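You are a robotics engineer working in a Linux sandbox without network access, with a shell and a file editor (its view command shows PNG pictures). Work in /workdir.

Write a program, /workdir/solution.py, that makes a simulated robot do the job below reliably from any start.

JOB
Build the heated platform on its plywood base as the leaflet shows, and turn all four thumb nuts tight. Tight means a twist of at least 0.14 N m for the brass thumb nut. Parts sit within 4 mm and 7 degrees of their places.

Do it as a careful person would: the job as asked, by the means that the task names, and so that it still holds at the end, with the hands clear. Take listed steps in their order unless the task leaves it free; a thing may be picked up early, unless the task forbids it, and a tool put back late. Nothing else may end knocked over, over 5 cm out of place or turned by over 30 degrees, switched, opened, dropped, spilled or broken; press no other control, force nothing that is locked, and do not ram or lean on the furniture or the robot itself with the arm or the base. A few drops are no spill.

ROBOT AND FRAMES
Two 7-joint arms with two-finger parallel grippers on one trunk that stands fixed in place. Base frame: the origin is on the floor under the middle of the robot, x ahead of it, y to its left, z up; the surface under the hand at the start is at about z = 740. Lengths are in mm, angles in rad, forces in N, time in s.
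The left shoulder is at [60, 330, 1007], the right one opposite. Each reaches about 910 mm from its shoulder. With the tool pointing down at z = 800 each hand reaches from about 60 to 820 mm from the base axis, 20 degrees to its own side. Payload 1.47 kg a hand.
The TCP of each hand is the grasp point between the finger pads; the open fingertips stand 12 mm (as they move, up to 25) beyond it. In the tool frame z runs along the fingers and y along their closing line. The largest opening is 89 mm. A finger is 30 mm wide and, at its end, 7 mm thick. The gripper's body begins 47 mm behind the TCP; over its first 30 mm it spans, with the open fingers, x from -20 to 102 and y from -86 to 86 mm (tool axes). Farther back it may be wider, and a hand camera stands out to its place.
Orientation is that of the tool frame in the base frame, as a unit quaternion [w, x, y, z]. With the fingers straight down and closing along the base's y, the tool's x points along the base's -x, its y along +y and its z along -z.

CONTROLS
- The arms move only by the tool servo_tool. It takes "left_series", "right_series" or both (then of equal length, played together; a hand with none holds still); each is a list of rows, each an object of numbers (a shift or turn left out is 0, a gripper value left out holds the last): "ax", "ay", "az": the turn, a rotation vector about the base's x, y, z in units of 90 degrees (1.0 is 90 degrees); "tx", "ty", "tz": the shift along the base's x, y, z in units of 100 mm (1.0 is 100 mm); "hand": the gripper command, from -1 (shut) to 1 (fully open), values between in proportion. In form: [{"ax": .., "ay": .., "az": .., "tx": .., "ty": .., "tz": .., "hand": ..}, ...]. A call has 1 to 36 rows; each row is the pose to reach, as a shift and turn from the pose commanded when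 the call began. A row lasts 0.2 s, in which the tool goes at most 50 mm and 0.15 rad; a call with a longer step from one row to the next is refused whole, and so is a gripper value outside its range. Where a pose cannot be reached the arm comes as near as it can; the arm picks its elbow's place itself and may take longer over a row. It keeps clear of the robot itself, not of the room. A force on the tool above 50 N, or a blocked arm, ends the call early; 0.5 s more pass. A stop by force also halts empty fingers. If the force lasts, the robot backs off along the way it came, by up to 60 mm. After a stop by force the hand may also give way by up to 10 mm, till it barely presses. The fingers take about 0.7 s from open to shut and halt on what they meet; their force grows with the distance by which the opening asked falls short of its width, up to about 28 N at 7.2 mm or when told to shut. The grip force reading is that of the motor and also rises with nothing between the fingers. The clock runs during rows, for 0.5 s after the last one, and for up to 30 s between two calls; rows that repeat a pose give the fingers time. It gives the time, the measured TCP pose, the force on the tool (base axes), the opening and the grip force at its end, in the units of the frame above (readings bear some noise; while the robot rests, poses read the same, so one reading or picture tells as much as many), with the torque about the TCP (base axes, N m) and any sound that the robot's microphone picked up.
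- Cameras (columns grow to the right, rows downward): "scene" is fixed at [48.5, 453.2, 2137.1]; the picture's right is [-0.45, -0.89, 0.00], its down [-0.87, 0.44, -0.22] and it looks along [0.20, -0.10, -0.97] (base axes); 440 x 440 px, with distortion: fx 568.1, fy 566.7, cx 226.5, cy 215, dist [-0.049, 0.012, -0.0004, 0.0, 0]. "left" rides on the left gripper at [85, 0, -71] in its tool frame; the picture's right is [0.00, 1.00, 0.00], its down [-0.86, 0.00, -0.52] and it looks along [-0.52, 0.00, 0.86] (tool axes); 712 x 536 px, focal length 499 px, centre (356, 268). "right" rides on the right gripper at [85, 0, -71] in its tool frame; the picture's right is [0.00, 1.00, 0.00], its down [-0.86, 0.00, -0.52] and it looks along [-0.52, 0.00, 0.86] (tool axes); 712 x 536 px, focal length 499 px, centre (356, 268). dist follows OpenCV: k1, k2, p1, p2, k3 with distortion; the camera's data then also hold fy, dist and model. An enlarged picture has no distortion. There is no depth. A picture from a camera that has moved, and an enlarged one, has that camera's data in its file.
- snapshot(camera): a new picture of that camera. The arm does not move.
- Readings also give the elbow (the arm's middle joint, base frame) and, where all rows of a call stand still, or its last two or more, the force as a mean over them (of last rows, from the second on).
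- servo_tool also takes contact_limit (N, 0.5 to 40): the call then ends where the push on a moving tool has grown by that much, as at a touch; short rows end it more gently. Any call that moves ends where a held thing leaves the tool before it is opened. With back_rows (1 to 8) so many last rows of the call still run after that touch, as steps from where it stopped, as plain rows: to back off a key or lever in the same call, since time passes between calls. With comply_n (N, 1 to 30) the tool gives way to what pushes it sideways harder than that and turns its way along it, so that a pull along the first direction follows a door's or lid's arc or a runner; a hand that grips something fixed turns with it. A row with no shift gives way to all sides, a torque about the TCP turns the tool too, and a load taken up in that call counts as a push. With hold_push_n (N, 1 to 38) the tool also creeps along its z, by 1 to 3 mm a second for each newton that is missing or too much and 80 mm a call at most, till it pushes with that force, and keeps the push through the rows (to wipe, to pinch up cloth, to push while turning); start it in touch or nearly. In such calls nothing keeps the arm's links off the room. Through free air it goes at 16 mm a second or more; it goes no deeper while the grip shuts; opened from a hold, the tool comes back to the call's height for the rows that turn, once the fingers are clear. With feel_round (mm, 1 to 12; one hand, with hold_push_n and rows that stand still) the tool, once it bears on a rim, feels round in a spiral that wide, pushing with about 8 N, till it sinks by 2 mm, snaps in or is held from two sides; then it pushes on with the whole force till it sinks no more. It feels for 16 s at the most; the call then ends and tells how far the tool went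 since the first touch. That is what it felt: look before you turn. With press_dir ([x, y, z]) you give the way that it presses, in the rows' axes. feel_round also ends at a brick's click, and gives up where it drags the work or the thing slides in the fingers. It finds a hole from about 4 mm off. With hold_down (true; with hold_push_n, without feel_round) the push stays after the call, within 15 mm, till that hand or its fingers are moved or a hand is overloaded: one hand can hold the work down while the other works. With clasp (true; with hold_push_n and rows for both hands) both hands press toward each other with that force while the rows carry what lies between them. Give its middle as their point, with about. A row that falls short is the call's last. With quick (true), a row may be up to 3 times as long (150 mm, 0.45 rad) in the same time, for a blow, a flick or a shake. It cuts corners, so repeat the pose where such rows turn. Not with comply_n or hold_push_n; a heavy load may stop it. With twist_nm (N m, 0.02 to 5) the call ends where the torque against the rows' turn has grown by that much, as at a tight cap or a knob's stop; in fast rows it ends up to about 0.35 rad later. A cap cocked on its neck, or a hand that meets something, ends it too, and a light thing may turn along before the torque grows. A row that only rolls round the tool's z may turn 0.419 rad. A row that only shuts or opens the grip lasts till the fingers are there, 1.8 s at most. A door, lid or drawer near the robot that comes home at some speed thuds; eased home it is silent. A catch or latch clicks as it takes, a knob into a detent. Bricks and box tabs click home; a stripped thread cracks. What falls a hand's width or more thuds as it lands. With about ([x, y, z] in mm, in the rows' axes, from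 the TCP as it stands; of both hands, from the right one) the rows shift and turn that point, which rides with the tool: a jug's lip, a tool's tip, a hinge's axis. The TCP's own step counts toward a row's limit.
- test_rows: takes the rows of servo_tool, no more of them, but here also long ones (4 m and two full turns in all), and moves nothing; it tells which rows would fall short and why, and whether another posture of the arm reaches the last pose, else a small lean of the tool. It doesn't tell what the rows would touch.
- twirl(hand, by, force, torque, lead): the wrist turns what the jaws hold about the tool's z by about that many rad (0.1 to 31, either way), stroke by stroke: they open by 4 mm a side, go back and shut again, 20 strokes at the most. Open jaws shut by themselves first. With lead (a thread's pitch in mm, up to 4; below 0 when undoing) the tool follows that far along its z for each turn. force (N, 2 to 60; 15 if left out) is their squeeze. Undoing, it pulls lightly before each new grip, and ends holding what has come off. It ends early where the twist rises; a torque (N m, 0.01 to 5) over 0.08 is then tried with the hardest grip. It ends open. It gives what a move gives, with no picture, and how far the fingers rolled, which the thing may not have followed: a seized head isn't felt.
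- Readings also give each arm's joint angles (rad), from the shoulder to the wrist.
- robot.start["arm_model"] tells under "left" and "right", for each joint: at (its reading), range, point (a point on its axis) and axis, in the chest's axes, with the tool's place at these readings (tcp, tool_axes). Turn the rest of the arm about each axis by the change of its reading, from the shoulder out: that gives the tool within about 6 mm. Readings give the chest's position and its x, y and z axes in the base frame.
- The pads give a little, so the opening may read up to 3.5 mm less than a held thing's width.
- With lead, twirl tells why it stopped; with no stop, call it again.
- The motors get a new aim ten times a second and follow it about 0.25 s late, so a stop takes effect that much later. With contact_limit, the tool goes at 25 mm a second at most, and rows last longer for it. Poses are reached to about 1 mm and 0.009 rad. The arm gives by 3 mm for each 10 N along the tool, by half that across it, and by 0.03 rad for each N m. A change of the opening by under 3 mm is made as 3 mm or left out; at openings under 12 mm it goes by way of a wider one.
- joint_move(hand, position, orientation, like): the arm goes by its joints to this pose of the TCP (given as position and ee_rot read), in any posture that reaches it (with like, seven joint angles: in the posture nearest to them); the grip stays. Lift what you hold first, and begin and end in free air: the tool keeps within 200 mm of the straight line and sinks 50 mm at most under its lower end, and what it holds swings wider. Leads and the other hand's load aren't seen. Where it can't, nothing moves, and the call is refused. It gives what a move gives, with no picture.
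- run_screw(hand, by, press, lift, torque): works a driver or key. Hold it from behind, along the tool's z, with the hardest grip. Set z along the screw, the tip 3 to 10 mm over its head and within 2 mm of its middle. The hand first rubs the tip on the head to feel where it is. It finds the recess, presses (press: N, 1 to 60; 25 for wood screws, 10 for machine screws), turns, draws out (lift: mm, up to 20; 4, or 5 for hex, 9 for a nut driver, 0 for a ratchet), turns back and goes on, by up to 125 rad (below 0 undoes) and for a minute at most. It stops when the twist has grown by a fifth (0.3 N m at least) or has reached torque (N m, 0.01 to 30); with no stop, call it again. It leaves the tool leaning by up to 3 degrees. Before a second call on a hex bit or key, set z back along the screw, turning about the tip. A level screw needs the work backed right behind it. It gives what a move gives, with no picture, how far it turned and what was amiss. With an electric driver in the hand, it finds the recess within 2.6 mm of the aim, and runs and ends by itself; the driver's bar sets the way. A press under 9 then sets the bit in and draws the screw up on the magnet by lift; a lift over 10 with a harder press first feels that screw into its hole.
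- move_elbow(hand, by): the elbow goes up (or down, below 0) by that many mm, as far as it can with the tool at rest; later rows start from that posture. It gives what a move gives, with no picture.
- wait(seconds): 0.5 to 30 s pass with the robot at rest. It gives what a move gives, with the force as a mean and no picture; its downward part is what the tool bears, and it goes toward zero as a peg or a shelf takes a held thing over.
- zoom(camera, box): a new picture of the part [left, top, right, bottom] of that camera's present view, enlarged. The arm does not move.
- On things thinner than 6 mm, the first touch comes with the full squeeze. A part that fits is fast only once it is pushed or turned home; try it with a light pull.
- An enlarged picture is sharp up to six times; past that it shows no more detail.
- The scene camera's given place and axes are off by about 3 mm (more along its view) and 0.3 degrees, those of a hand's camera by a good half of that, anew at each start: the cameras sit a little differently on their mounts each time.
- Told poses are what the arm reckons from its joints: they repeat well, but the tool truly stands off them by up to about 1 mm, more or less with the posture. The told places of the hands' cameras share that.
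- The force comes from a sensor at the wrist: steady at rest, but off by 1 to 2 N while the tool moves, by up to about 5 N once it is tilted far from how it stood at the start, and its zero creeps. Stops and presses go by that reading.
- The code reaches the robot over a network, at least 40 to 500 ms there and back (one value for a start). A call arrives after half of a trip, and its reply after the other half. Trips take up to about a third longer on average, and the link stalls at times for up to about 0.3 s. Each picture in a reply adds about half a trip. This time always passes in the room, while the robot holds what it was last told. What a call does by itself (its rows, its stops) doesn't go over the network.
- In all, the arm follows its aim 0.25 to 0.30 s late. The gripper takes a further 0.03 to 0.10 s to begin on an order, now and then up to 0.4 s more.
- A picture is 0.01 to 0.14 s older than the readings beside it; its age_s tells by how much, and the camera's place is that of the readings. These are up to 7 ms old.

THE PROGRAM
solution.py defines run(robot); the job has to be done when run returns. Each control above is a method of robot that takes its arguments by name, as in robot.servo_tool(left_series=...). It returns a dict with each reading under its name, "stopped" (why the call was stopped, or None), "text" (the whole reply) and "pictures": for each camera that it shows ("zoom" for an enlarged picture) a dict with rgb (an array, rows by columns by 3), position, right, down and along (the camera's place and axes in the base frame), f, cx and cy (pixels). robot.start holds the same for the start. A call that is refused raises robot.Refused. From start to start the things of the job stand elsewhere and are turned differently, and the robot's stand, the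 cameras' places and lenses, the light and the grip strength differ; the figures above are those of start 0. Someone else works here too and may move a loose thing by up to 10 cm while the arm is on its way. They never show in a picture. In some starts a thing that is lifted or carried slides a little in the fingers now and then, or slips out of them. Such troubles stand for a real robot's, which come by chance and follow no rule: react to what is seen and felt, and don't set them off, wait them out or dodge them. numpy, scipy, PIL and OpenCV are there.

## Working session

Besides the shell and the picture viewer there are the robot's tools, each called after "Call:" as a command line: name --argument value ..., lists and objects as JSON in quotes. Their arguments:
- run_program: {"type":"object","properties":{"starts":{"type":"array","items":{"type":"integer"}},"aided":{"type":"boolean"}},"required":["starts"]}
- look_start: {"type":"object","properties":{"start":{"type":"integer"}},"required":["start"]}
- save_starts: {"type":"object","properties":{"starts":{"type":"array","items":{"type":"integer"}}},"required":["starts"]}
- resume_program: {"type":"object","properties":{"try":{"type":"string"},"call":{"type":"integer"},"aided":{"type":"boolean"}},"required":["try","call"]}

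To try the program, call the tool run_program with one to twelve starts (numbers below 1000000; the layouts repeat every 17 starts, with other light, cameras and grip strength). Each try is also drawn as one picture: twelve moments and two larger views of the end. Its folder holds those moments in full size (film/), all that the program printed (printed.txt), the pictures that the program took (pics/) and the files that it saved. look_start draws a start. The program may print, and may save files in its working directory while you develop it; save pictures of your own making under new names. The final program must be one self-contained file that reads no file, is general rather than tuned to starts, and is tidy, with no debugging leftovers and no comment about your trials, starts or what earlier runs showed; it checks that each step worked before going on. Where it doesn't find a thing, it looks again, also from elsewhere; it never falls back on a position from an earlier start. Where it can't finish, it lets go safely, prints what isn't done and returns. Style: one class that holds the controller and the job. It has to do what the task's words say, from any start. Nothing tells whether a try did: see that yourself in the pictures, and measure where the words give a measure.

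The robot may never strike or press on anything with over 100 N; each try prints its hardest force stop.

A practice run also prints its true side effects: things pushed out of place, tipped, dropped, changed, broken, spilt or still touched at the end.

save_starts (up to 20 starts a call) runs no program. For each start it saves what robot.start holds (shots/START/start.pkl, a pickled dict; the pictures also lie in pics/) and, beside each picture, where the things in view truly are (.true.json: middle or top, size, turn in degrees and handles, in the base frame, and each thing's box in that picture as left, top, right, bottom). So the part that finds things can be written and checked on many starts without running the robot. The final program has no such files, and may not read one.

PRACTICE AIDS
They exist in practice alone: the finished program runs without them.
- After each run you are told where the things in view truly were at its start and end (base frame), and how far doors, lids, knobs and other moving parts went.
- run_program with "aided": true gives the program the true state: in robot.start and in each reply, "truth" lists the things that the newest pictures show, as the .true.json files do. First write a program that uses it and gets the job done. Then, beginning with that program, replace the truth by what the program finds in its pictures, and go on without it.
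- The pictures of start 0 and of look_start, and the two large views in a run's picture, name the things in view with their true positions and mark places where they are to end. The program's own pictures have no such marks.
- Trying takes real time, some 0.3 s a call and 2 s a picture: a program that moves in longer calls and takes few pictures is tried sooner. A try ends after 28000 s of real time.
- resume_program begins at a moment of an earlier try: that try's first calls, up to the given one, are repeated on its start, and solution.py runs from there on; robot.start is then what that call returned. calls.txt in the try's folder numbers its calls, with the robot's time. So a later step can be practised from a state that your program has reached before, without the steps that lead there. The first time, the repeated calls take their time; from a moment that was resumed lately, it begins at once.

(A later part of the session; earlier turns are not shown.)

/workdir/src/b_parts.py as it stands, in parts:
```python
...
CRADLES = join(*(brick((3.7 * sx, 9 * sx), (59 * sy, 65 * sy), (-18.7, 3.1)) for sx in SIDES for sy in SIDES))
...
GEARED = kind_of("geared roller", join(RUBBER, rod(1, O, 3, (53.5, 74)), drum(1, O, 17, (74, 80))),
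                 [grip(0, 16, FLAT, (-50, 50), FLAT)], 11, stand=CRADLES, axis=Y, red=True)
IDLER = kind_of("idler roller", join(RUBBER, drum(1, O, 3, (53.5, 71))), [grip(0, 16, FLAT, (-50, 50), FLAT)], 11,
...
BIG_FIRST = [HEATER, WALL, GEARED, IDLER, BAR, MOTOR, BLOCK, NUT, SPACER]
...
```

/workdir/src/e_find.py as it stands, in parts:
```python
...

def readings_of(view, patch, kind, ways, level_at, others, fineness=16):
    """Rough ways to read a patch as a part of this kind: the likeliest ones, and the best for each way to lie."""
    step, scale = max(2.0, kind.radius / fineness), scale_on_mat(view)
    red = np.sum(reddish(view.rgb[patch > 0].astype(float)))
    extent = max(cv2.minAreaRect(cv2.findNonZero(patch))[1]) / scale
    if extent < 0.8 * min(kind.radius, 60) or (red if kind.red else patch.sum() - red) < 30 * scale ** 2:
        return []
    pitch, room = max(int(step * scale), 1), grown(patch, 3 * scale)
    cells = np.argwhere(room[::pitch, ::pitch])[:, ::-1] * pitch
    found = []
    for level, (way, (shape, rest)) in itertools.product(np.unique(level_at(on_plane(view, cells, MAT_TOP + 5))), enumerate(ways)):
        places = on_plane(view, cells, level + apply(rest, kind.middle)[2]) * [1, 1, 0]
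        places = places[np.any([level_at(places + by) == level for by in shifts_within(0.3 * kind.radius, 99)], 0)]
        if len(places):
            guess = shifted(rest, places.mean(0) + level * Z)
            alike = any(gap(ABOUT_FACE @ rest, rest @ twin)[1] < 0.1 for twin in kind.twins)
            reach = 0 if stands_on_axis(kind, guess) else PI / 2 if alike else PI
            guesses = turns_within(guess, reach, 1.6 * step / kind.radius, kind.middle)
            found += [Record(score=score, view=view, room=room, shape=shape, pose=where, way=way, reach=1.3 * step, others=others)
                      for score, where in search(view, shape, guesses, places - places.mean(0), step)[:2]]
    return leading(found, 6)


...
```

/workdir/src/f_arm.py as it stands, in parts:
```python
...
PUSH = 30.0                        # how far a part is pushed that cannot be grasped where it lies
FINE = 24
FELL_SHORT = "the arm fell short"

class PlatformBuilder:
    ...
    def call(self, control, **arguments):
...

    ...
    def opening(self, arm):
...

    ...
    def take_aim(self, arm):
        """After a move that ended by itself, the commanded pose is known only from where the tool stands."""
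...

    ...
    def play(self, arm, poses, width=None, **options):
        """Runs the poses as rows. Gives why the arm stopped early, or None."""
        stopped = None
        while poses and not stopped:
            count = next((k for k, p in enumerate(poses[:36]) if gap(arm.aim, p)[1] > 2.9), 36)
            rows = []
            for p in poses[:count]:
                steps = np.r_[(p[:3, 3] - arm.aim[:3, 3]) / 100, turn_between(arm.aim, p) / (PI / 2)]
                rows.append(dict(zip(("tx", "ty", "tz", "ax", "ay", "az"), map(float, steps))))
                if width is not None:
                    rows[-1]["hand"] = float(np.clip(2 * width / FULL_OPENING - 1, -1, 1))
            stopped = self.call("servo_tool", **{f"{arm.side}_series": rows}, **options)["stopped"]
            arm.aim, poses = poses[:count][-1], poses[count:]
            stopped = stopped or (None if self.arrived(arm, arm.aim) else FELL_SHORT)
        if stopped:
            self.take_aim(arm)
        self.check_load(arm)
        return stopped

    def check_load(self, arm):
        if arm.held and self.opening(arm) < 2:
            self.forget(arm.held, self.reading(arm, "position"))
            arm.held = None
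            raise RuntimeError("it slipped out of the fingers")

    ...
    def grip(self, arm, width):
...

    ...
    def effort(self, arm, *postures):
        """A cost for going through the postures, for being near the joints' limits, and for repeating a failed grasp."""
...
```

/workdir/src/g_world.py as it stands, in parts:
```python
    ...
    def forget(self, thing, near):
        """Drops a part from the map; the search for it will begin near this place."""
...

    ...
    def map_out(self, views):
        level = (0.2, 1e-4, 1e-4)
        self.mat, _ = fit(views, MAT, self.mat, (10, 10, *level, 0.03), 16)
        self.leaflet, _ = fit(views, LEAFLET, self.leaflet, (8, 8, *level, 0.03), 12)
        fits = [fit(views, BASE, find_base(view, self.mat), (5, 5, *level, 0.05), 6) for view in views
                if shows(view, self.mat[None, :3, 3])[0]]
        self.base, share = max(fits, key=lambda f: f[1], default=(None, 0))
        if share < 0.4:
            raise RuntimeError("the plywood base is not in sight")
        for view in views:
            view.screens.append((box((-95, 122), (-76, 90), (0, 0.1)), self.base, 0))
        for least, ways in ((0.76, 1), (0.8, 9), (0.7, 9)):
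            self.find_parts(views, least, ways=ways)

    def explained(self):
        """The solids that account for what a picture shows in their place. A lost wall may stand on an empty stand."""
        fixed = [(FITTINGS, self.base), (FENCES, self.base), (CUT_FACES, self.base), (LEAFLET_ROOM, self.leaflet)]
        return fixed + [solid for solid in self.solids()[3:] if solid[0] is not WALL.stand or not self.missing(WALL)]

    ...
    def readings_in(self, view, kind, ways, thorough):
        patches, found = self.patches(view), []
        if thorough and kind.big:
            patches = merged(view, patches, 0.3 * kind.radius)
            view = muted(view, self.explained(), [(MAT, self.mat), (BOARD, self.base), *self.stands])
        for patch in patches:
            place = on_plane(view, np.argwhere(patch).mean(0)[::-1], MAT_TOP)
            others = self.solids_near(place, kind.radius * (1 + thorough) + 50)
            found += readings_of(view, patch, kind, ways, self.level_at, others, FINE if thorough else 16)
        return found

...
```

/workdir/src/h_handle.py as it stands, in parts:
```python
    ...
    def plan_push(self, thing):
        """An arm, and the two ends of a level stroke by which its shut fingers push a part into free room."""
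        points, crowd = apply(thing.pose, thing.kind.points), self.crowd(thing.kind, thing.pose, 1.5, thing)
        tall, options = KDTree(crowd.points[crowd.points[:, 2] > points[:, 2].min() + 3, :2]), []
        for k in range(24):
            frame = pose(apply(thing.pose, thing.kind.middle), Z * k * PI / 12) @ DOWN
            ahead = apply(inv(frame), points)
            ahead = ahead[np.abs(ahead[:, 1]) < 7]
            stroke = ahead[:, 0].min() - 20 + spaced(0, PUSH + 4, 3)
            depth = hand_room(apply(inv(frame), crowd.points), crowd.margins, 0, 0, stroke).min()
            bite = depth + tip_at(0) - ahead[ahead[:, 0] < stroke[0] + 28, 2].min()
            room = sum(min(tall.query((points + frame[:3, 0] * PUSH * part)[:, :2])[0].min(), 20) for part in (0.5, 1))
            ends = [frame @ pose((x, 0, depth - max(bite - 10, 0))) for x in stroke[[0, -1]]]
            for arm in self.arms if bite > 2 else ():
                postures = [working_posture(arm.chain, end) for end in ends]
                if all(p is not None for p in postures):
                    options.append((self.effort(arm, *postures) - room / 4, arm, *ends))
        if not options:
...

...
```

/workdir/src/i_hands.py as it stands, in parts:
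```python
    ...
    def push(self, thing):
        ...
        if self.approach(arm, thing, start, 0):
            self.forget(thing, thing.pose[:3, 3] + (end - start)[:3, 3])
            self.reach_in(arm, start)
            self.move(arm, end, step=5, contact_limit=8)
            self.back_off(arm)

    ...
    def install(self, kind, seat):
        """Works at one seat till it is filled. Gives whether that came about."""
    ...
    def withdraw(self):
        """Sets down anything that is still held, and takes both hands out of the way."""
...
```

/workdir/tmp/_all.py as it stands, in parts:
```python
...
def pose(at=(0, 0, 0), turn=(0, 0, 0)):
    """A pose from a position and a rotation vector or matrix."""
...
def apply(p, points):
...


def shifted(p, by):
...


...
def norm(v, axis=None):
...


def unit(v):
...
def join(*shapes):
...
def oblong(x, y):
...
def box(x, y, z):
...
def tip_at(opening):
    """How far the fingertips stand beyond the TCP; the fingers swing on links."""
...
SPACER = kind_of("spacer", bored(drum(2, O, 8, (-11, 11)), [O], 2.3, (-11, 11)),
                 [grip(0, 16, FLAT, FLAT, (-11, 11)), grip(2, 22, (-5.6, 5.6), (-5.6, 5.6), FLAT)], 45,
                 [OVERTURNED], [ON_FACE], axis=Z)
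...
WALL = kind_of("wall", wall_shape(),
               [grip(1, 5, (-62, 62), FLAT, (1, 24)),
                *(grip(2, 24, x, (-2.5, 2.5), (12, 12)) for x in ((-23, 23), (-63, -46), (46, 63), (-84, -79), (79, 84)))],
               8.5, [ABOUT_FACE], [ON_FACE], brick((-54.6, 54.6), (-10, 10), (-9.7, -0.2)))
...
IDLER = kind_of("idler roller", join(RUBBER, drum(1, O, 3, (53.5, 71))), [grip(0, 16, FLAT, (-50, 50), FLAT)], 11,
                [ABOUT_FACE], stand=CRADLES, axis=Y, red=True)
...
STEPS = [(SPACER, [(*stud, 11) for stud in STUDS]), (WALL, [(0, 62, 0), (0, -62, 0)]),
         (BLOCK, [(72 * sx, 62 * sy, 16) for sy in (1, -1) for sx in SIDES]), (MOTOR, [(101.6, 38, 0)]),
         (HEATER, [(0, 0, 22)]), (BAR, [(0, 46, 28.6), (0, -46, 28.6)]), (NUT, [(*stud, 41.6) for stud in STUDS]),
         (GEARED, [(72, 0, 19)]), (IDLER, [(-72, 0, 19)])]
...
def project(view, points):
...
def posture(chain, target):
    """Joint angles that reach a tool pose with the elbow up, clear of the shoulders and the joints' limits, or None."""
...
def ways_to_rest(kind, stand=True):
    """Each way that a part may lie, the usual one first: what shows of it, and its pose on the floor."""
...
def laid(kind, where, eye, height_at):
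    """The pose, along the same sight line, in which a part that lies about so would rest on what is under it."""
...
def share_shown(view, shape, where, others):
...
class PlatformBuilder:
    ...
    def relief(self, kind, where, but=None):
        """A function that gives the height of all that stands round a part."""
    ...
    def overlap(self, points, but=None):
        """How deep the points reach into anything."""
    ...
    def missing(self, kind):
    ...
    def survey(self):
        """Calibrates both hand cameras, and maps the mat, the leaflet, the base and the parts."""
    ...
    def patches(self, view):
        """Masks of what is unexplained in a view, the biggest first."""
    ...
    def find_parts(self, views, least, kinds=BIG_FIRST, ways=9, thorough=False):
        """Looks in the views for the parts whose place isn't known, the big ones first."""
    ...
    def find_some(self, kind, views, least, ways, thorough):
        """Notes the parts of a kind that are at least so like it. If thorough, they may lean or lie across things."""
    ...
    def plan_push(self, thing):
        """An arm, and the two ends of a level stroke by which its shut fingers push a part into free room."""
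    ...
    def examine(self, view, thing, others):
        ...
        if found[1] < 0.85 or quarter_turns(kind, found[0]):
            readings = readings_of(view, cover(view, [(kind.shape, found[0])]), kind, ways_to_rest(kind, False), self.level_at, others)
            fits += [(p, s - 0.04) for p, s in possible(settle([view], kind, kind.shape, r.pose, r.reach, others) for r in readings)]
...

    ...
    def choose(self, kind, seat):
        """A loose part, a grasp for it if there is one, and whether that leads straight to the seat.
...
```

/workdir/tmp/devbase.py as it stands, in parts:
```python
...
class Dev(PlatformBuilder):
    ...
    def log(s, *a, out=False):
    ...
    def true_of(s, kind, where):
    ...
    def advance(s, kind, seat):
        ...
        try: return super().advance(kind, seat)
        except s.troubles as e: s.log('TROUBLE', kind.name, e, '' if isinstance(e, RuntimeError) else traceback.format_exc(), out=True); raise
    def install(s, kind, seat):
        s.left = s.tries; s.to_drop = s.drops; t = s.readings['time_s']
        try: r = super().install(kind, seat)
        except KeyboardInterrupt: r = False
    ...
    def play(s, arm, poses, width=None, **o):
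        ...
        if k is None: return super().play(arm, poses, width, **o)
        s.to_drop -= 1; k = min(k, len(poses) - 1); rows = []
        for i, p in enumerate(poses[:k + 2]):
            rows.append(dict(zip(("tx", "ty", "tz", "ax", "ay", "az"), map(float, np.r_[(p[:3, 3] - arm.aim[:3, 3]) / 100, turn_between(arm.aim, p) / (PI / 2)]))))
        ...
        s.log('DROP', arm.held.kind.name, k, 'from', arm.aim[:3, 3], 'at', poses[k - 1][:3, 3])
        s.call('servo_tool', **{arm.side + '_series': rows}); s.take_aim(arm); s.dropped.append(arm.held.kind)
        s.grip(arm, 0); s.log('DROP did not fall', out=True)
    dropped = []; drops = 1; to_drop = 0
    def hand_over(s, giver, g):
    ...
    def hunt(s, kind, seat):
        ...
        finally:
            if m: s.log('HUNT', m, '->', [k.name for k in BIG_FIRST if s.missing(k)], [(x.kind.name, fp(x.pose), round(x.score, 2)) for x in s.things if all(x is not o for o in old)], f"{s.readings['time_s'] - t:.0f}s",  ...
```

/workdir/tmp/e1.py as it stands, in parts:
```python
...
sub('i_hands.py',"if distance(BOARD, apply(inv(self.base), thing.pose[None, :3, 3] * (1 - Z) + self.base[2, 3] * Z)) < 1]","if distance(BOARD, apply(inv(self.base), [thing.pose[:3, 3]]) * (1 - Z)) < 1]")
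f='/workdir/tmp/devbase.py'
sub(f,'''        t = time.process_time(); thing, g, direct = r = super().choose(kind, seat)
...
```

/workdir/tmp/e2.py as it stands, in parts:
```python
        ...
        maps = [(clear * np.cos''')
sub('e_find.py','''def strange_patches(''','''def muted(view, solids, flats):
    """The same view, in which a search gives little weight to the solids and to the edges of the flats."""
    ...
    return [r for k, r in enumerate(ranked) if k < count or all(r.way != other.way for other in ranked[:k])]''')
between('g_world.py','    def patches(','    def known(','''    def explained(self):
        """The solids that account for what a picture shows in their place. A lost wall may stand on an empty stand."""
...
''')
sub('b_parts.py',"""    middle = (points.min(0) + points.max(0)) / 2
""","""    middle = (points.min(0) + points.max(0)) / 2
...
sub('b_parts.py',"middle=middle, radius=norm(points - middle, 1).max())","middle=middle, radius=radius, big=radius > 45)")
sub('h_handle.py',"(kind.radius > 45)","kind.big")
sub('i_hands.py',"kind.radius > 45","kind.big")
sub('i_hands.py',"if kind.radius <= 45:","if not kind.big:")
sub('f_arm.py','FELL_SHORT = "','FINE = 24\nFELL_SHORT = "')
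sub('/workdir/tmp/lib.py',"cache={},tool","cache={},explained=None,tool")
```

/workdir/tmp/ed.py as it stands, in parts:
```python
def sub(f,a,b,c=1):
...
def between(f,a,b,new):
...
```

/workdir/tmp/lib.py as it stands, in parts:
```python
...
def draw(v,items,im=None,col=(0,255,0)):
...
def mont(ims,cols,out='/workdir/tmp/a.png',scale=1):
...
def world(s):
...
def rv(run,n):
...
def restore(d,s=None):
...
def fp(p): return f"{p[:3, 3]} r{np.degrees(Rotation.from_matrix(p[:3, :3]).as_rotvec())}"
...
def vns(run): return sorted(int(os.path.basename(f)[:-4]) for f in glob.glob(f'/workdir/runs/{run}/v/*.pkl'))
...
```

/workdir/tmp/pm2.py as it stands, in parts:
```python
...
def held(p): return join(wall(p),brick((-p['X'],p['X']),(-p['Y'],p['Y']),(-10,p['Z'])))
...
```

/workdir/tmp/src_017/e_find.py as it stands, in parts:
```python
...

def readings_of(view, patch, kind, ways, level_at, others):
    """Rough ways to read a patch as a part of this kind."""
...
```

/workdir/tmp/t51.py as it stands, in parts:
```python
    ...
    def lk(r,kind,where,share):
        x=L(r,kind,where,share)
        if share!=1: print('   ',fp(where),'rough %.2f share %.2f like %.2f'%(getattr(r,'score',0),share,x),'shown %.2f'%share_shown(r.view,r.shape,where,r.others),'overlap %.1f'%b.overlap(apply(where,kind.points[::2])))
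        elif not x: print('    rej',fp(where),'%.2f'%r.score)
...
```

View /workdir/tmp/a.png

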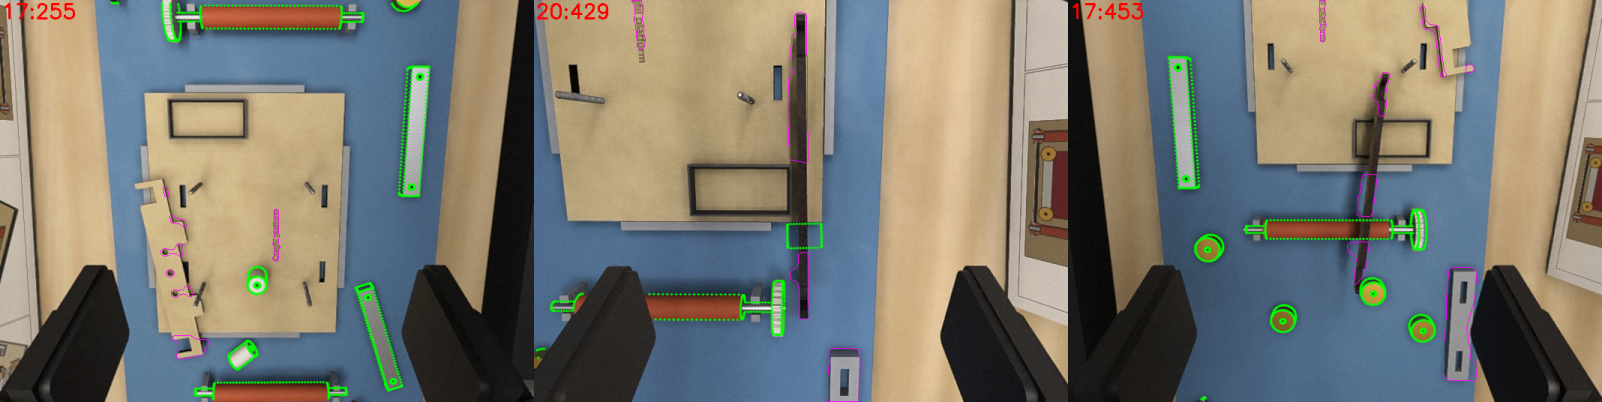

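```bash
cd /workdir/tmp; cat t7.py; export OMP_NUM_THREADS=1; python3 -c "import lib"; (timeout 560 python3 t7.py 0 1 2 3 4 5 6 7 8 > o1.txt 2>&1 &  timeout 560 python3 t7.py 9 10 11 12 13 14 15 16 > o2.txt 2>&1; wait); cat o1.txt o2.txt | cut -c1-200
```

```text
from lib import *
NAME={'platform wall':WALL,'clamp bar':BAR,'idler roller':IDLER,'geared roller':GEARED,'nylon spacer':SPACER,'bearing block':BLOCK,'platform heater':HEATER,'roller motor':MOTOR}
if __name__=='__main__':
  ims=[]
  for s in map(int,sys.argv[1:]):
    b=fresh(s); b.find_layout(); vs=survey(s); t=time.time()
    b.map_out(vs)
    print(s,'time %.0f'%(time.time()-t),(b.mat[:2,3]-offs[s]).round(1),(b.base[:2,3]-offs[s]).round(1),'missing',[k.name for k in BIG_FIRST if b.missing(k)],' '.join('%s%.2f'%(t.kind.name.split()[-1][:3],t.score)+('' if t.pose[2,2]>.995 else '/%.0f'%np.degrees(np.arccos(t.pose[2,2]))) for t in b.things if t.score<.8 or t.pose[2,2]<.995),len(b.stands))
    dump(b,f'world{s}.pkl')
    for t in json.load(open(f'/workdir/shots/{s}/pics/000_scene.true.json'))['things']:
        k=NAME.get(t['name'])
        if k:
            e=min([(norm(apply(x.pose,k.middle)-t['centre']),x.score) for x in b.things if x.kind is k],default=(99,0))
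            if e[0]>3: print('   off',t['name'],t['centre'],t['tilt'],np.round(e,2))
0 time 12 [402.7 289.9] [423.1 302.6] missing [] rol0.79 rol0.79 4
1 time 17 [402.8 289.2] [422.8 301.9] missing [] blo0.93/90 blo0.82/90 4
2 time 20 [402.6 290.2] [422.9 303.7] missing [] blo0.81/90 4
3 time 16 [402.7 291.1] [422.7 303.7] missing []  4
4 time 12 [404.  289.7] [424.1 302.2] missing [] rol0.76 bar0.77 spa0.80 4
5 time 23 [403.9 290.5] [423.4 304.3] missing ['clamp bar'] nut0.82/90 bar0.72 4
   off clamp bar [420.0, 179.0, 755.0] 0 [135.71   0.72]
6 time 16 [403.8 290. ] [423.9 303.2] missing [] blo0.93/90 4
7 time 22 [403.6 290.2] [423.4 302.4] missing [] rol0.79 bar0.76 blo0.92/90 nut0.87/90 4
8 time 27 [403.  289.4] [423.3 303.1] missing [] bar0.78 blo0.79 bar0.71 4
9 time 17 [403.  290.2] [423.1 301.9] missing []  3
10 time 22 [402.4 290.3] [421.6 303.7] missing [] rol0.79 4
11 time 19 [402.9 289.7] [422.9 303.7] missing []  4
12 time 20 [402.9 289.4] [423.2 302.8] missing ['motor']  4
   off roller motor [360.0, -108.0, 764.0] 13 [99  0]
13 time 19 [403.6 290.9] [423.7 304. ] missing [] blo0.84/90 4
14 time 27 [403.5 288.9] [422.9 302.3] missing ['motor'] spa0.99/90 bar0.75 4
   off roller motor [418.0, -43.0, 765.0] 0 [99  0]
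15 time 14 [403.2 290.2] [422.7 303.2] missing [] wal0.78 rol0.78 rol0.79 bar0.80 4
16 time 22 [402.6 291.3] [422.4 303.7] missing [] nut0.75 nut0.75 4
```

```bash
cd /workdir; grep -n "no grasp" runs/017_start25/log.txt | head -3 | cut -c1-150;  grep -E "HUNT|inspect wall" runs/017_start25/log.txt | sed -n '5,16p' | cut -c1-220
```

```text
102:[81 193s] TROUBLE spacer no grasp is in reach 
105:[83 225s] TROUBLE spacer no grasp is in reach 
108:[85 257s] TROUBLE spacer no grasp is in reach 
[54 138s] HUNT ['spacer'] -> [] [('spacer', '[571.71 336.14 757.89] r[ 70.26 -67.79 -67.76]', np.float64(0.92))] 3s
[63 156s] HUNT ['spacer'] -> [] [('spacer', '[437.79 561.52 760.85] r[ 0.02 -0.01 -0.  ]', np.float64(0.96))] 4s
[72 174s] HUNT ['spacer'] -> [] [('spacer', '[460.6  453.59 757.89] r[ 79.65 -49.76 -49.77]', np.float64(1.0))] 3s
[81 193s] HUNT ['spacer'] -> [] [('spacer', '[474.25 437.18 757.84] r[45.4  97.52 97.61]', np.float64(0.89))] 3s
[83 225s] HUNT ['spacer'] -> [] [('spacer', '[545.49 325.69 757.89] r[  14.45 -119.98 -119.99]', np.float64(1.0))] 32s
[85 257s] HUNT ['spacer'] -> [] [('spacer', '[545.29 325.88 757.89] r[  14.36 -120.04 -120.04]', np.float64(1.0))] 32s
[87 288s] HUNT ['spacer'] -> [] [('spacer', '[545.29 325.88 757.9 ] r[  14.37 -120.03 -120.03]', np.float64(1.0))] 32s
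[89 320s] HUNT ['spacer'] -> [] [('spacer', '[545.32 325.59 757.9 ] r[  14.53 -119.94 -119.94]', np.float64(1.0))] 32s
[91 352s] HUNT ['spacer'] -> [] [('spacer', '[545.42 325.67 757.9 ] r[  14.47 -119.97 -119.97]', np.float64(1.0))] 32s
[93 384s] HUNT ['spacer'] -> [] [('spacer', '[545.41 325.67 757.9 ] r[  14.53 -119.94 -119.94]', np.float64(1.0))] 32s
[95 389s]   inspect wall [632.15 450.71 760.19] r[-0.14  0.13 89.55] d[0.08 0.45 0.58] r[-0.18 -0.04  0.04] [0.98 0.98] truth platform wall [-1.15  1.27 -0.94] yaw -90.0 tilt 0
[118 432s] HUNT ['wall'] -> ['wall'] [] 34s
```

```bash
cd /workdir/tmp; grep -n "wall no grasp" ../runs/017_start25/log.txt | head -2 | cut -c1-100; cat > t52.py <<'E'
from lib import *
b=world(9); print([(t.kind.name,t.pose[:3,3].round(1),round(t.score,2)) for t in b.things if t.kind.stand],[T[:3,3].round() for _,T in b.stands])
ims=[]
for run,n,kind in (('017_start25',int(sys.argv[1]),SPACER),('017_start25',int(sys.argv[2]),WALL)):
    n=min(k for k in vns(run) if k>=n); v=rv(run,n); 
    b=restore(rv(run,n).state)
    if b.missing(kind): b.find_parts([v],0.8,[kind]); b.find_parts([v],0.64,[kind],thorough=True)
    for arm in b.arms: b.readings[arm.side+'_joint angles']=posture(arm.chain,arm.rest)
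    th=b.things[-1]; print(th.kind.name,fp(th.pose))
    b.things=[t for t in b.things if t.kind is not kind or t is th or t.seat is not None]
    t=time.time(); print(b.choose(kind,pose([s for k,s in STEPS if k is kind][0][0]))[1] is None,time.time()-t)
    t=time.time(); arm,a,e=b.plan_push(th); print(arm.side,fp(a),fp(e),time.time()-t)
    im=draw(v,[(kind.shape,th.pose)]); 
    for T,c in ((a,(0,0,255)),(e,(255,0,0))): cv2.polylines(im,[project(v,apply(T,[(x,y,tip_at(0)) for x,y in oblong((-16,16),(-7,7))])).astype(np.int32)],True,c)
    ims.append(im)
    th.pose=laid(kind,shifted(th.pose,(e-a)[:3,3]*30/34),th.pose[:3,3]+9999*Z,b.relief(kind,th.pose,th)); print(fp(th.pose)); print(b.choose(kind,pose([s for k,s in STEPS if k is kind][0][0]))[1] is None)
mont(ims,2)
E
n=$(grep "wall no grasp" ../runs/017_start25/log.txt | head -1 | sed -E 's/\[([0-9]+).*/\1/'); echo $n; OMP_NUM_THREADS=1 python3 t52.py 85 $((n+1))
```

```text
207:[238 688s] TROUBLE wall no grasp is in reach 
214:[260 754s] TROUBLE wall no grasp is in reach 
238
[('heater', array([539.3, 649.6, 759.6]), np.float64(0.97)), ('wall', array([631.2, 601.4, 759.5]), np.float64(0.92)), ('geared roller', array([508. , 173.3, 768.5]), np.float64(0.83)), ('idler roller', array([508.3, 504.5, 768.3]), np.float64(0.84)), ('wall', array([631.7,  78.1, 758.4]), np.float64(0.82))] [array([539., 650., 760.]), array([631., 601., 760.]), array([508., 173., 768.])]
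spacer [545.293 325.883 757.895] r[  14.361 -120.035 -120.037]
False 7.900405168533325
left [515.396 325.883 779.999] r[-180.    0.    0.] [549.396 325.883 779.999] r[-180.    0.    0.] 0.2706031799316406
[575.293 325.883 757.842] r[   7.436 -117.935 -116.361]
False
wall [623.813 446.295 763.8  ] r[ 90.35  -89.321 -53.254]
True 19.847585678100586
left [617.015 342.212 779.88 ] r[127.279 127.279  -0.   ] [617.015 376.212 779.88 ] r[127.279 127.279  -0.   ] 0.4911019802093506
[623.878 476.322 763.347] r[ 89.36  -88.707 -53.554]
True
```

View /workdir/tmp/a.png

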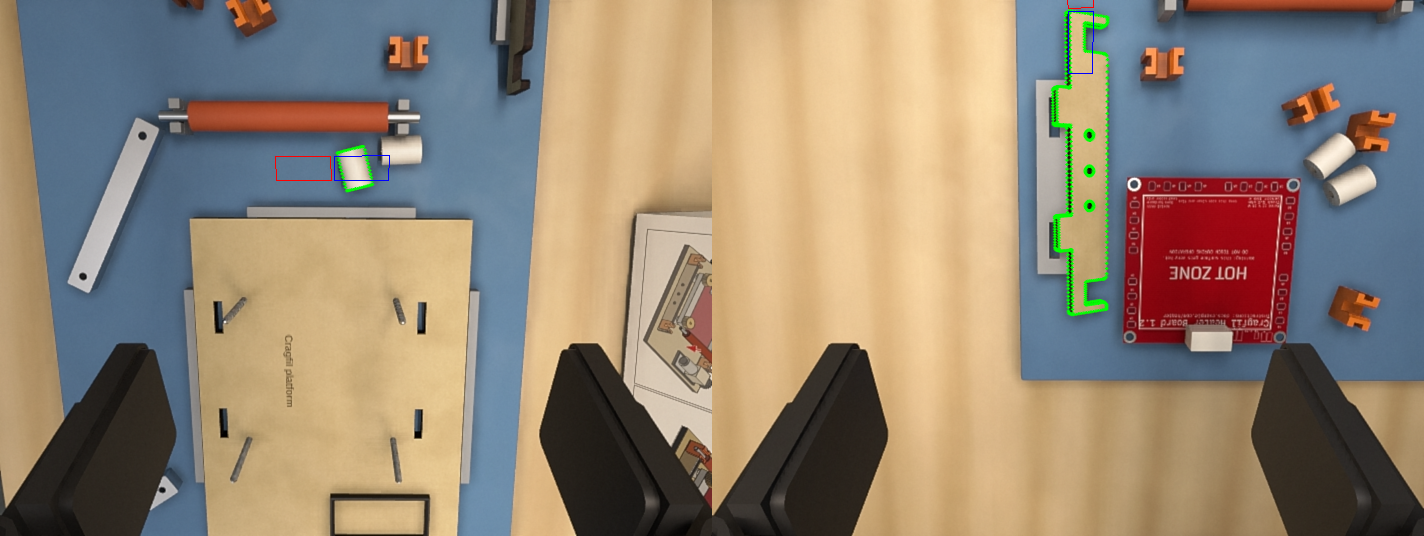

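```bash
cd /workdir/tmp; cat > e3.py <<'E'
from ed import *
sub('b_parts.py',"stand=CRADLES,","stand=join(CRADLES),",0)
between('g_world.py',"        for least, ways in ((0.76, 1)","    def explained(","""        self.find_parts(views, 0.68, [kind for kind in BIG_FIRST if kind.stand], 1)
        for least, ways in ((0.76, 1), (0.8, 9), (0.7, 9)):
            self.find_parts(views, least, [kind for kind in BIG_FIRST if not kind.stand], ways)

""")
sub('h_handle.py',"""            room = sum(min(tall.query((points + frame[:3, 0] * PUSH * part)[:, :2])[0].min(), 20) for part in (0.5, 1))
""","""            room = np.minimum(tall.query((points + frame[:3, 0] * PUSH * np.array([[[0.5]], [[1]]]))[..., :2])[0], 20)
""")
sub('h_handle.py',"self.effort(arm, *postures) - room / 4, arm, *ends))","self.effort(arm, *postures) - room.mean() - room.min(1).mean() / 2, arm, *ends))")
sub('i_hands.py',"""            self.forget(thing, thing.pose[:3, 3] + (end - start)[:3, 3])
""","""            self.forget(thing, thing.pose[:3, 3] + (end - start)[:3, 3])
            arm.failed.append(posture(arm.chain, start))
""")
sub('e_find.py',"def readings_of(view, patch, kind, ways, level_at, others, fineness=16):","def readings_of(view, patch, kind, ways, level_at, others, fine=False):")
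sub('e_find.py',"kind.radius / fineness)","kind.radius / (24 if fine else 16))")
sub('g_world.py',"FINE if thorough else 16","thorough")
sub('f_arm.py',"FINE = 24\n","")
E
python3 e3.py; export OMP_NUM_THREADS=1; python3 -c "import lib"; (timeout 560 python3 t7.py 0 1 2 3 4 5 6 7 8 > o1.txt 2>&1 &  timeout 560 python3 t7.py 9 10 11 12 13 14 15 16 > o2.txt 2>&1; wait); cat o1.txt o2.txt | cut -c1-200 | sed -E 's/\[[0-9. ]+\] \[[0-9. ]+\] //'; python3 t52.py 85 239 | tail -5
```

```text
0 time 12 missing [] rol0.79 rol0.79 5
1 time 13 missing [] blo0.93/90 blo0.82/90 5
2 time 11 missing [] blo0.81/90 5
3 time 11 missing []  5
4 time 12 missing [] rol0.76 bar0.77 spa0.80 5
5 time 24 missing ['clamp bar'] nut0.82/90 bar0.72 5
   off clamp bar [420.0, 179.0, 755.0] 0 [135.71   0.72]
6 time 17 missing [] blo0.93/90 5
7 time 27 missing [] rol0.79 bar0.76 blo0.92/90 nut0.87/90 5
8 time 23 missing ['idler roller'] bar0.78 blo0.79 bar0.71 4
   off idler roller [508.0, 355.0, 769.0] 0 [99  0]
9 time 15 missing ['wall']  4
   off platform wall [631.0, 78.0, 767.0] 0 [523.44   0.92]
10 time 13 missing [] rol0.79 5
11 time 10 missing []  5
12 time 20 missing ['motor']  5
   off roller motor [360.0, -108.0, 764.0] 13 [99  0]
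13 time 21 missing [] blo0.84/90 5
14 time 33 missing ['motor'] spa0.99/90 bar0.75 5
   off roller motor [418.0, -43.0, 765.0] 0 [99  0]
15 time 15 missing [] wal0.78 rol0.78 rol0.79 bar0.80 5
16 time 19 missing [] nut0.75 nut0.75 5
wall [623.813 446.295 763.8  ] r[ 90.35  -89.321 -53.254]
True 18.181784629821777
left [647.675 499.363 785.219] r[-90.    155.885   0.   ] [630.675 469.919 785.219] r[-90.    155.885   0.   ] 0.42790770530700684
[609.165 419.904 756.249] r[ 50.828 -54.467 -80.162]
False
```

```bash
cd /workdir/tmp; cat > t53.py <<'E'
from lib import *
import _all
ims=[]
for s,kind,at in ((8,IDLER,(508,355,769)),(9,WALL,(631,78,760))):
    b=world(s); vs=survey(s)
    for v in vs: v.screens.append((box((-95, 122), (-76, 90), (0, 0.1)), b.base, 0))
    b.things=[t for t in b.things if t.kind.stand]
    L=likeness
    def lk(r,kind,where,share):
        x=L(r,kind,where,share)
        if norm(where[:3,3]-at)<25: print('   ',[v is r.view for v in vs].index(True),fp(where),'rough %.2f share %.2f like %.2f'%(getattr(r,'score',0),share,x),'shown %.2f'%share_shown(r.view,r.shape,where,r.others),'overlap %.1f'%b.overlap(apply(where,kind.points[::2])))
        return x
    _all.likeness=lk; np.set_printoptions(precision=0)
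    b.find_some(kind,vs,0.68,ways_to_rest(kind)[:1],False); _all.likeness=L
    for v in vs:
        px=project(v,at)
        if 0<px[0]<712 and -50<px[1]<536:
            im=v.rgb[...,::-1].copy()
            for p in b.patches(v): cv2.drawContours(im,cv2.findContours(p,cv2.RETR_EXTERNAL,cv2.CHAIN_APPROX_NONE)[0],-1,(255,0,255),1)
            ims.append(im)
mont(ims,2,scale=.8)
E
OMP_NUM_THREADS=1 python3 t53.py
```

```text
    2 [519. 358. 769.] r[  0.   0. -90.] rough 0.51 share 1.00 like 1.00 shown 1.00 overlap -10.9
    2 [514. 356. 768.] r[  0.   0. -90.] rough 0.51 share 0.52 like 0.52 shown 1.00 overlap -10.8
    1 [508. 372. 769.] r[  0.   0. -79.] rough 0.47 share 1.00 like 0.00 shown 1.00 overlap -10.9
    0 [629.  69. 750.] r[  0.   0. -84.] rough 0.49 share 1.00 like 0.96 shown 0.88 overlap 4.8
    0 [635.  76. 750.] r[ -0.   0. -90.] rough 0.49 share 0.81 like 0.75 shown 0.78 overlap 5.0
    0 [642.  69. 750.] r[ 0.  0. 84.] rough 0.48 share 1.00 like 0.96 shown 0.88 overlap 4.8
    0 [635.  76. 750.] r[ 0.  0. 90.] rough 0.48 share 0.81 like 0.75 shown 0.78 overlap 5.0
    3 [626. 101. 759.] r[ 0.  0. 84.] rough 0.47 share 1.00 like 0.98 shown 0.95 overlap -1.2
    3 [631.  96. 759.] r[ 0.  0. 90.] rough 0.47 share 0.49 like 0.48 shown 0.89 overlap -1.2
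```

View /workdir/tmp/a.png

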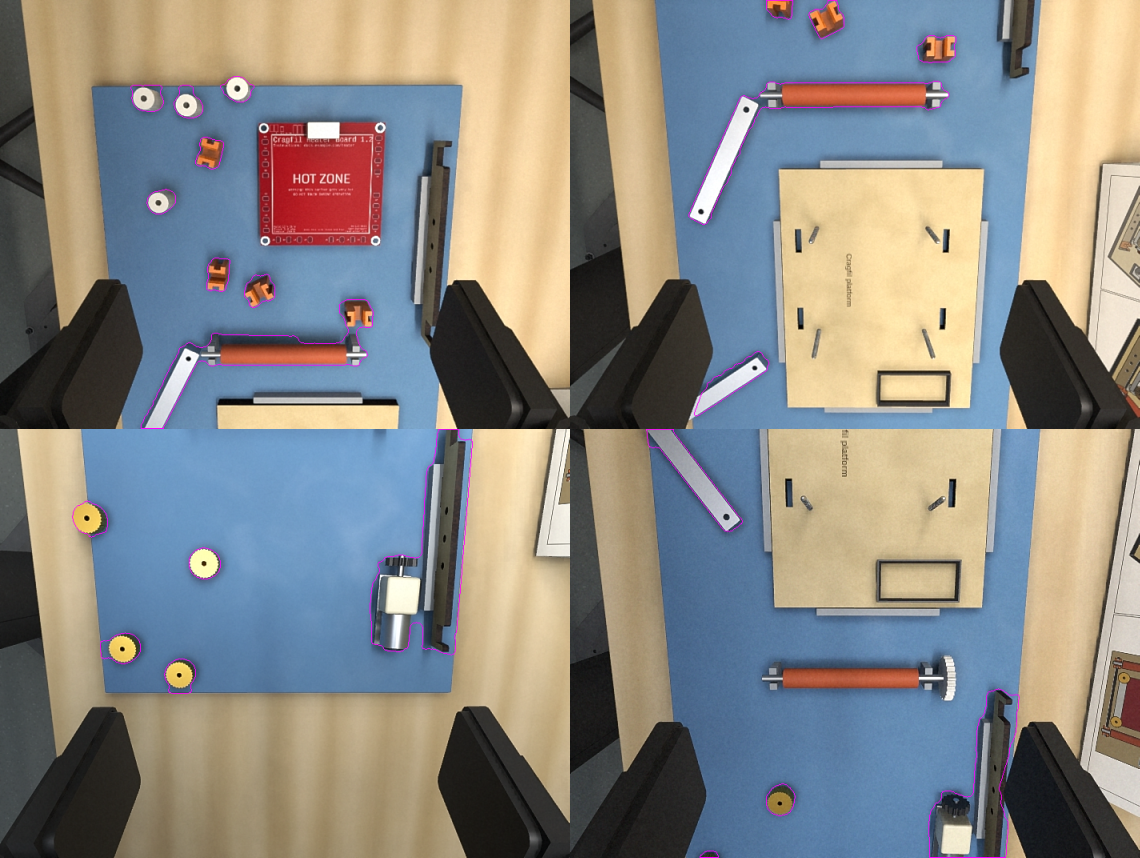

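```bash
cd /workdir/tmp; cat > e4.py <<'E'
from ed import *
sub('e_find.py',"level_at, others, fine=False):","level_at, others):")
sub('e_find.py',"kind.radius / (24 if fine else 16))","kind.radius / 24)")
sub('g_world.py',"self.level_at, others, thorough)","self.level_at, others)")
sub('e_find.py',"reach=1.3 * step","reach=1.7 * step if kind.big else 1.3 * step")
E
python3 e4.py; export OMP_NUM_THREADS=1; python3 -c "import lib"; (timeout 560 python3 t7.py 0 1 2 3 4 5 6 7 8 > o1.txt 2>&1 &  timeout 560 python3 t7.py 9 10 11 12 13 14 15 16 > o2.txt 2>&1; wait); cat o1.txt o2.txt | cut -c1-200 | sed -E 's/\[[0-9. ]+\] \[[0-9. ]+\] //'
```

```text
0 time 27 missing [] rol0.79 5
1 time 22 missing [] blo0.93/90 blo0.82/90 5
2 time 22 missing [] blo0.81/90 5
3 time 22 missing []  5
4 time 23 missing [] bar0.77 spa0.80 5
5 time 27 missing [] bar0.79 nut0.82/90 bar0.72 5
6 time 22 missing [] blo0.93/90 5
7 time 51 missing [] rol0.79 bar0.76 blo0.92/90 nut0.87/90 5
8 time 39 missing [] blo0.79 bar0.75 5
9 time 21 missing []  5
10 time 24 missing []  5
11 time 16 missing []  5
12 time 33 missing ['motor']  5
   off roller motor [360.0, -108.0, 764.0] 13 [99  0]
13 time 26 missing [] blo0.84/90 5
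14 time 34 missing ['motor'] spa0.99/90 5
   off roller motor [418.0, -43.0, 765.0] 0 [99  0]
15 time 27 missing [] wal0.79 rol0.78 bar0.80 5
16 time 42 missing [] nut0.75 nut0.75 5
```

```bash
cd /workdir; for p in 014_start28:302 014_start33:360 016_start40:218 016_start50:61; do r=${p%:*}; n=${p#*:}; W=170 ./lg $r $((n-1)) $n a | grep -v -E "TROUBLE|TEXT"; done
```

```text
[301 758s] l 2r [0. 0. 8.] {cl15} 1.3s -> [566.5 -15.2 784.] F [-0.1 -0.8 -0.1] o 22.0 27.4 
[302 760s] l 12r [10.59 415.64 60.54] 1.8s -> [568.3 55.7 845.4] F [-0.5 -0.8 0.7] o 0.0 21.3 stopped in row 4 the held thing left the tool; 
[359 869s] l 2r [0. 0. 8.] {cl15} 1.3s -> [408.5 4.1 785.3] F [0.1 -0.1 0.2] o 22.0 28.4 
[360 871s] l 5r [72.9 0.25 59.19] 1.7s -> [479.4 4. 844.5] F [0.1 -0.3 1.] o 0.0 21.3 stopped in row 5 the held thing left the tool; 
[217 335s] l 2r [0. 0. 8.] {cl15} 1.0s -> [537.7 543.3 795.8] F [-0.5 0.3 -0.5] o 12.0 27.9 
[218 337s] l 10r [-15.85 -297.27 50.25] 1.6s -> [530. 393.1 846.6] F [-0.6 0.2 0.] o 0.0 21.4 stopped in row 6 the held thing left the tool; 
[60 112s] l 2r [0. 0. 8.] {cl15} 1.0s -> [400. 729.3 787.8] F [0.7 -0.3 0.1] o 15.5 27.7 
[61 113s] l 12r [76.97 -422.21 59.4] 1.7s -> [422.7 609.3 847.4] F [0.4 0.1 0.1] o 0.0 22.3 stopped in row 5 the held thing left the tool; 
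```

```bash
cd /workdir/tmp; cat > e5.py <<'E'
from ed import *
sub('f_arm.py',"        stopped = None\n        while poses","        stopped, start = None, arm.aim\n        while poses")
sub('f_arm.py',"        self.check_load(arm)\n","        self.check_load(arm, start)\n")
between('f_arm.py',"    def check_load(","            arm.held = None",'''    def check_load(self, arm, start):
        """A part that is gone from the fingers has fallen some way back toward the start, as the arm stops late."""
        if arm.held and self.opening(arm) < 2:
            back = (start - arm.aim)[:3, 3]
            self.forget(arm.held, arm.aim[:3, 3] + unit(back) * min(norm(back), 90))
''')
sub('i_hands.py',"self.check_load(arm)","self.check_load(arm, arm.aim)")
f='/workdir/tmp/devbase.py'
sub(f,"        s.call('servo_tool', **{arm.side + '_series': rows}); s.take_aim(arm); s.dropped.append(arm.held.kind)\n        s.grip(arm, 0); s.log(","        start = arm.aim; s.call('servo_tool', **{arm.side + '_series': rows}); s.take_aim(arm); held, arm.held = arm.held, None\n        s.grip(arm, 0); arm.held = held; s.check_load(arm, start); s.log(")
sub(f,"k = min(k, len(poses) - 1); rows = []","k = min(k, len(poses) - 1); rows = []; s.last_drop = s.n")
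sub(f,"poses[:k + 2]","poses[:k + 3]")
sub(f,"        except s.troubles as e: s.log('TROUBLE', kind.name, e, '' if isinstance(e, RuntimeError) else traceback.format_exc(), out=True); raise","""        except s.troubles as e:
            s.log('TROUBLE', kind.name, e, '' if isinstance(e, RuntimeError) else traceback.format_exc(), out='slipped' not in str(e) or not s.quiet)
            if s.quiet and 'nowhere' in str(e): s.left = 0
            raise""")
sub(f,"drops = 1;","drops = 1; quiet = False;")
sub(f,"""f"{s.readings['time_s'] - t:.0f}s", out=True)""","""f"{s.readings['time_s'] - t:.0f}s", out=not s.quiet or s.readings['time_s'] - t > 15)""")
sub(f,"round(x.score, 2))","round(float(x.score), 2), s.true_of(x.kind, x.pose))")
E
python3 e5.py; cat > edrop.py <<'E'

_print = print
def print(*a):
    if not str(a[0]).split(':')[0] in [k.name for k in BIG_FIRST]: _print(*a)
def run(robot):
    b = Dev(robot); b.tries = 8; b.quiet = True
    rng = np.random.default_rng(b.layout + 100)
    b.drop = lambda t: int(rng.choice([1, 2, 2, 3]))
    b.skip = lambda nut: True
    b.survey()
    for kind, seats in STEPS:
        for seat in seats:
            if time.time() - b.t0 < 4500: b.install(kind, pose(seat))
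    b.withdraw()
E
cd ..; ./mk tmp/edrop.py
```

```text
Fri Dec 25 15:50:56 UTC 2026
```

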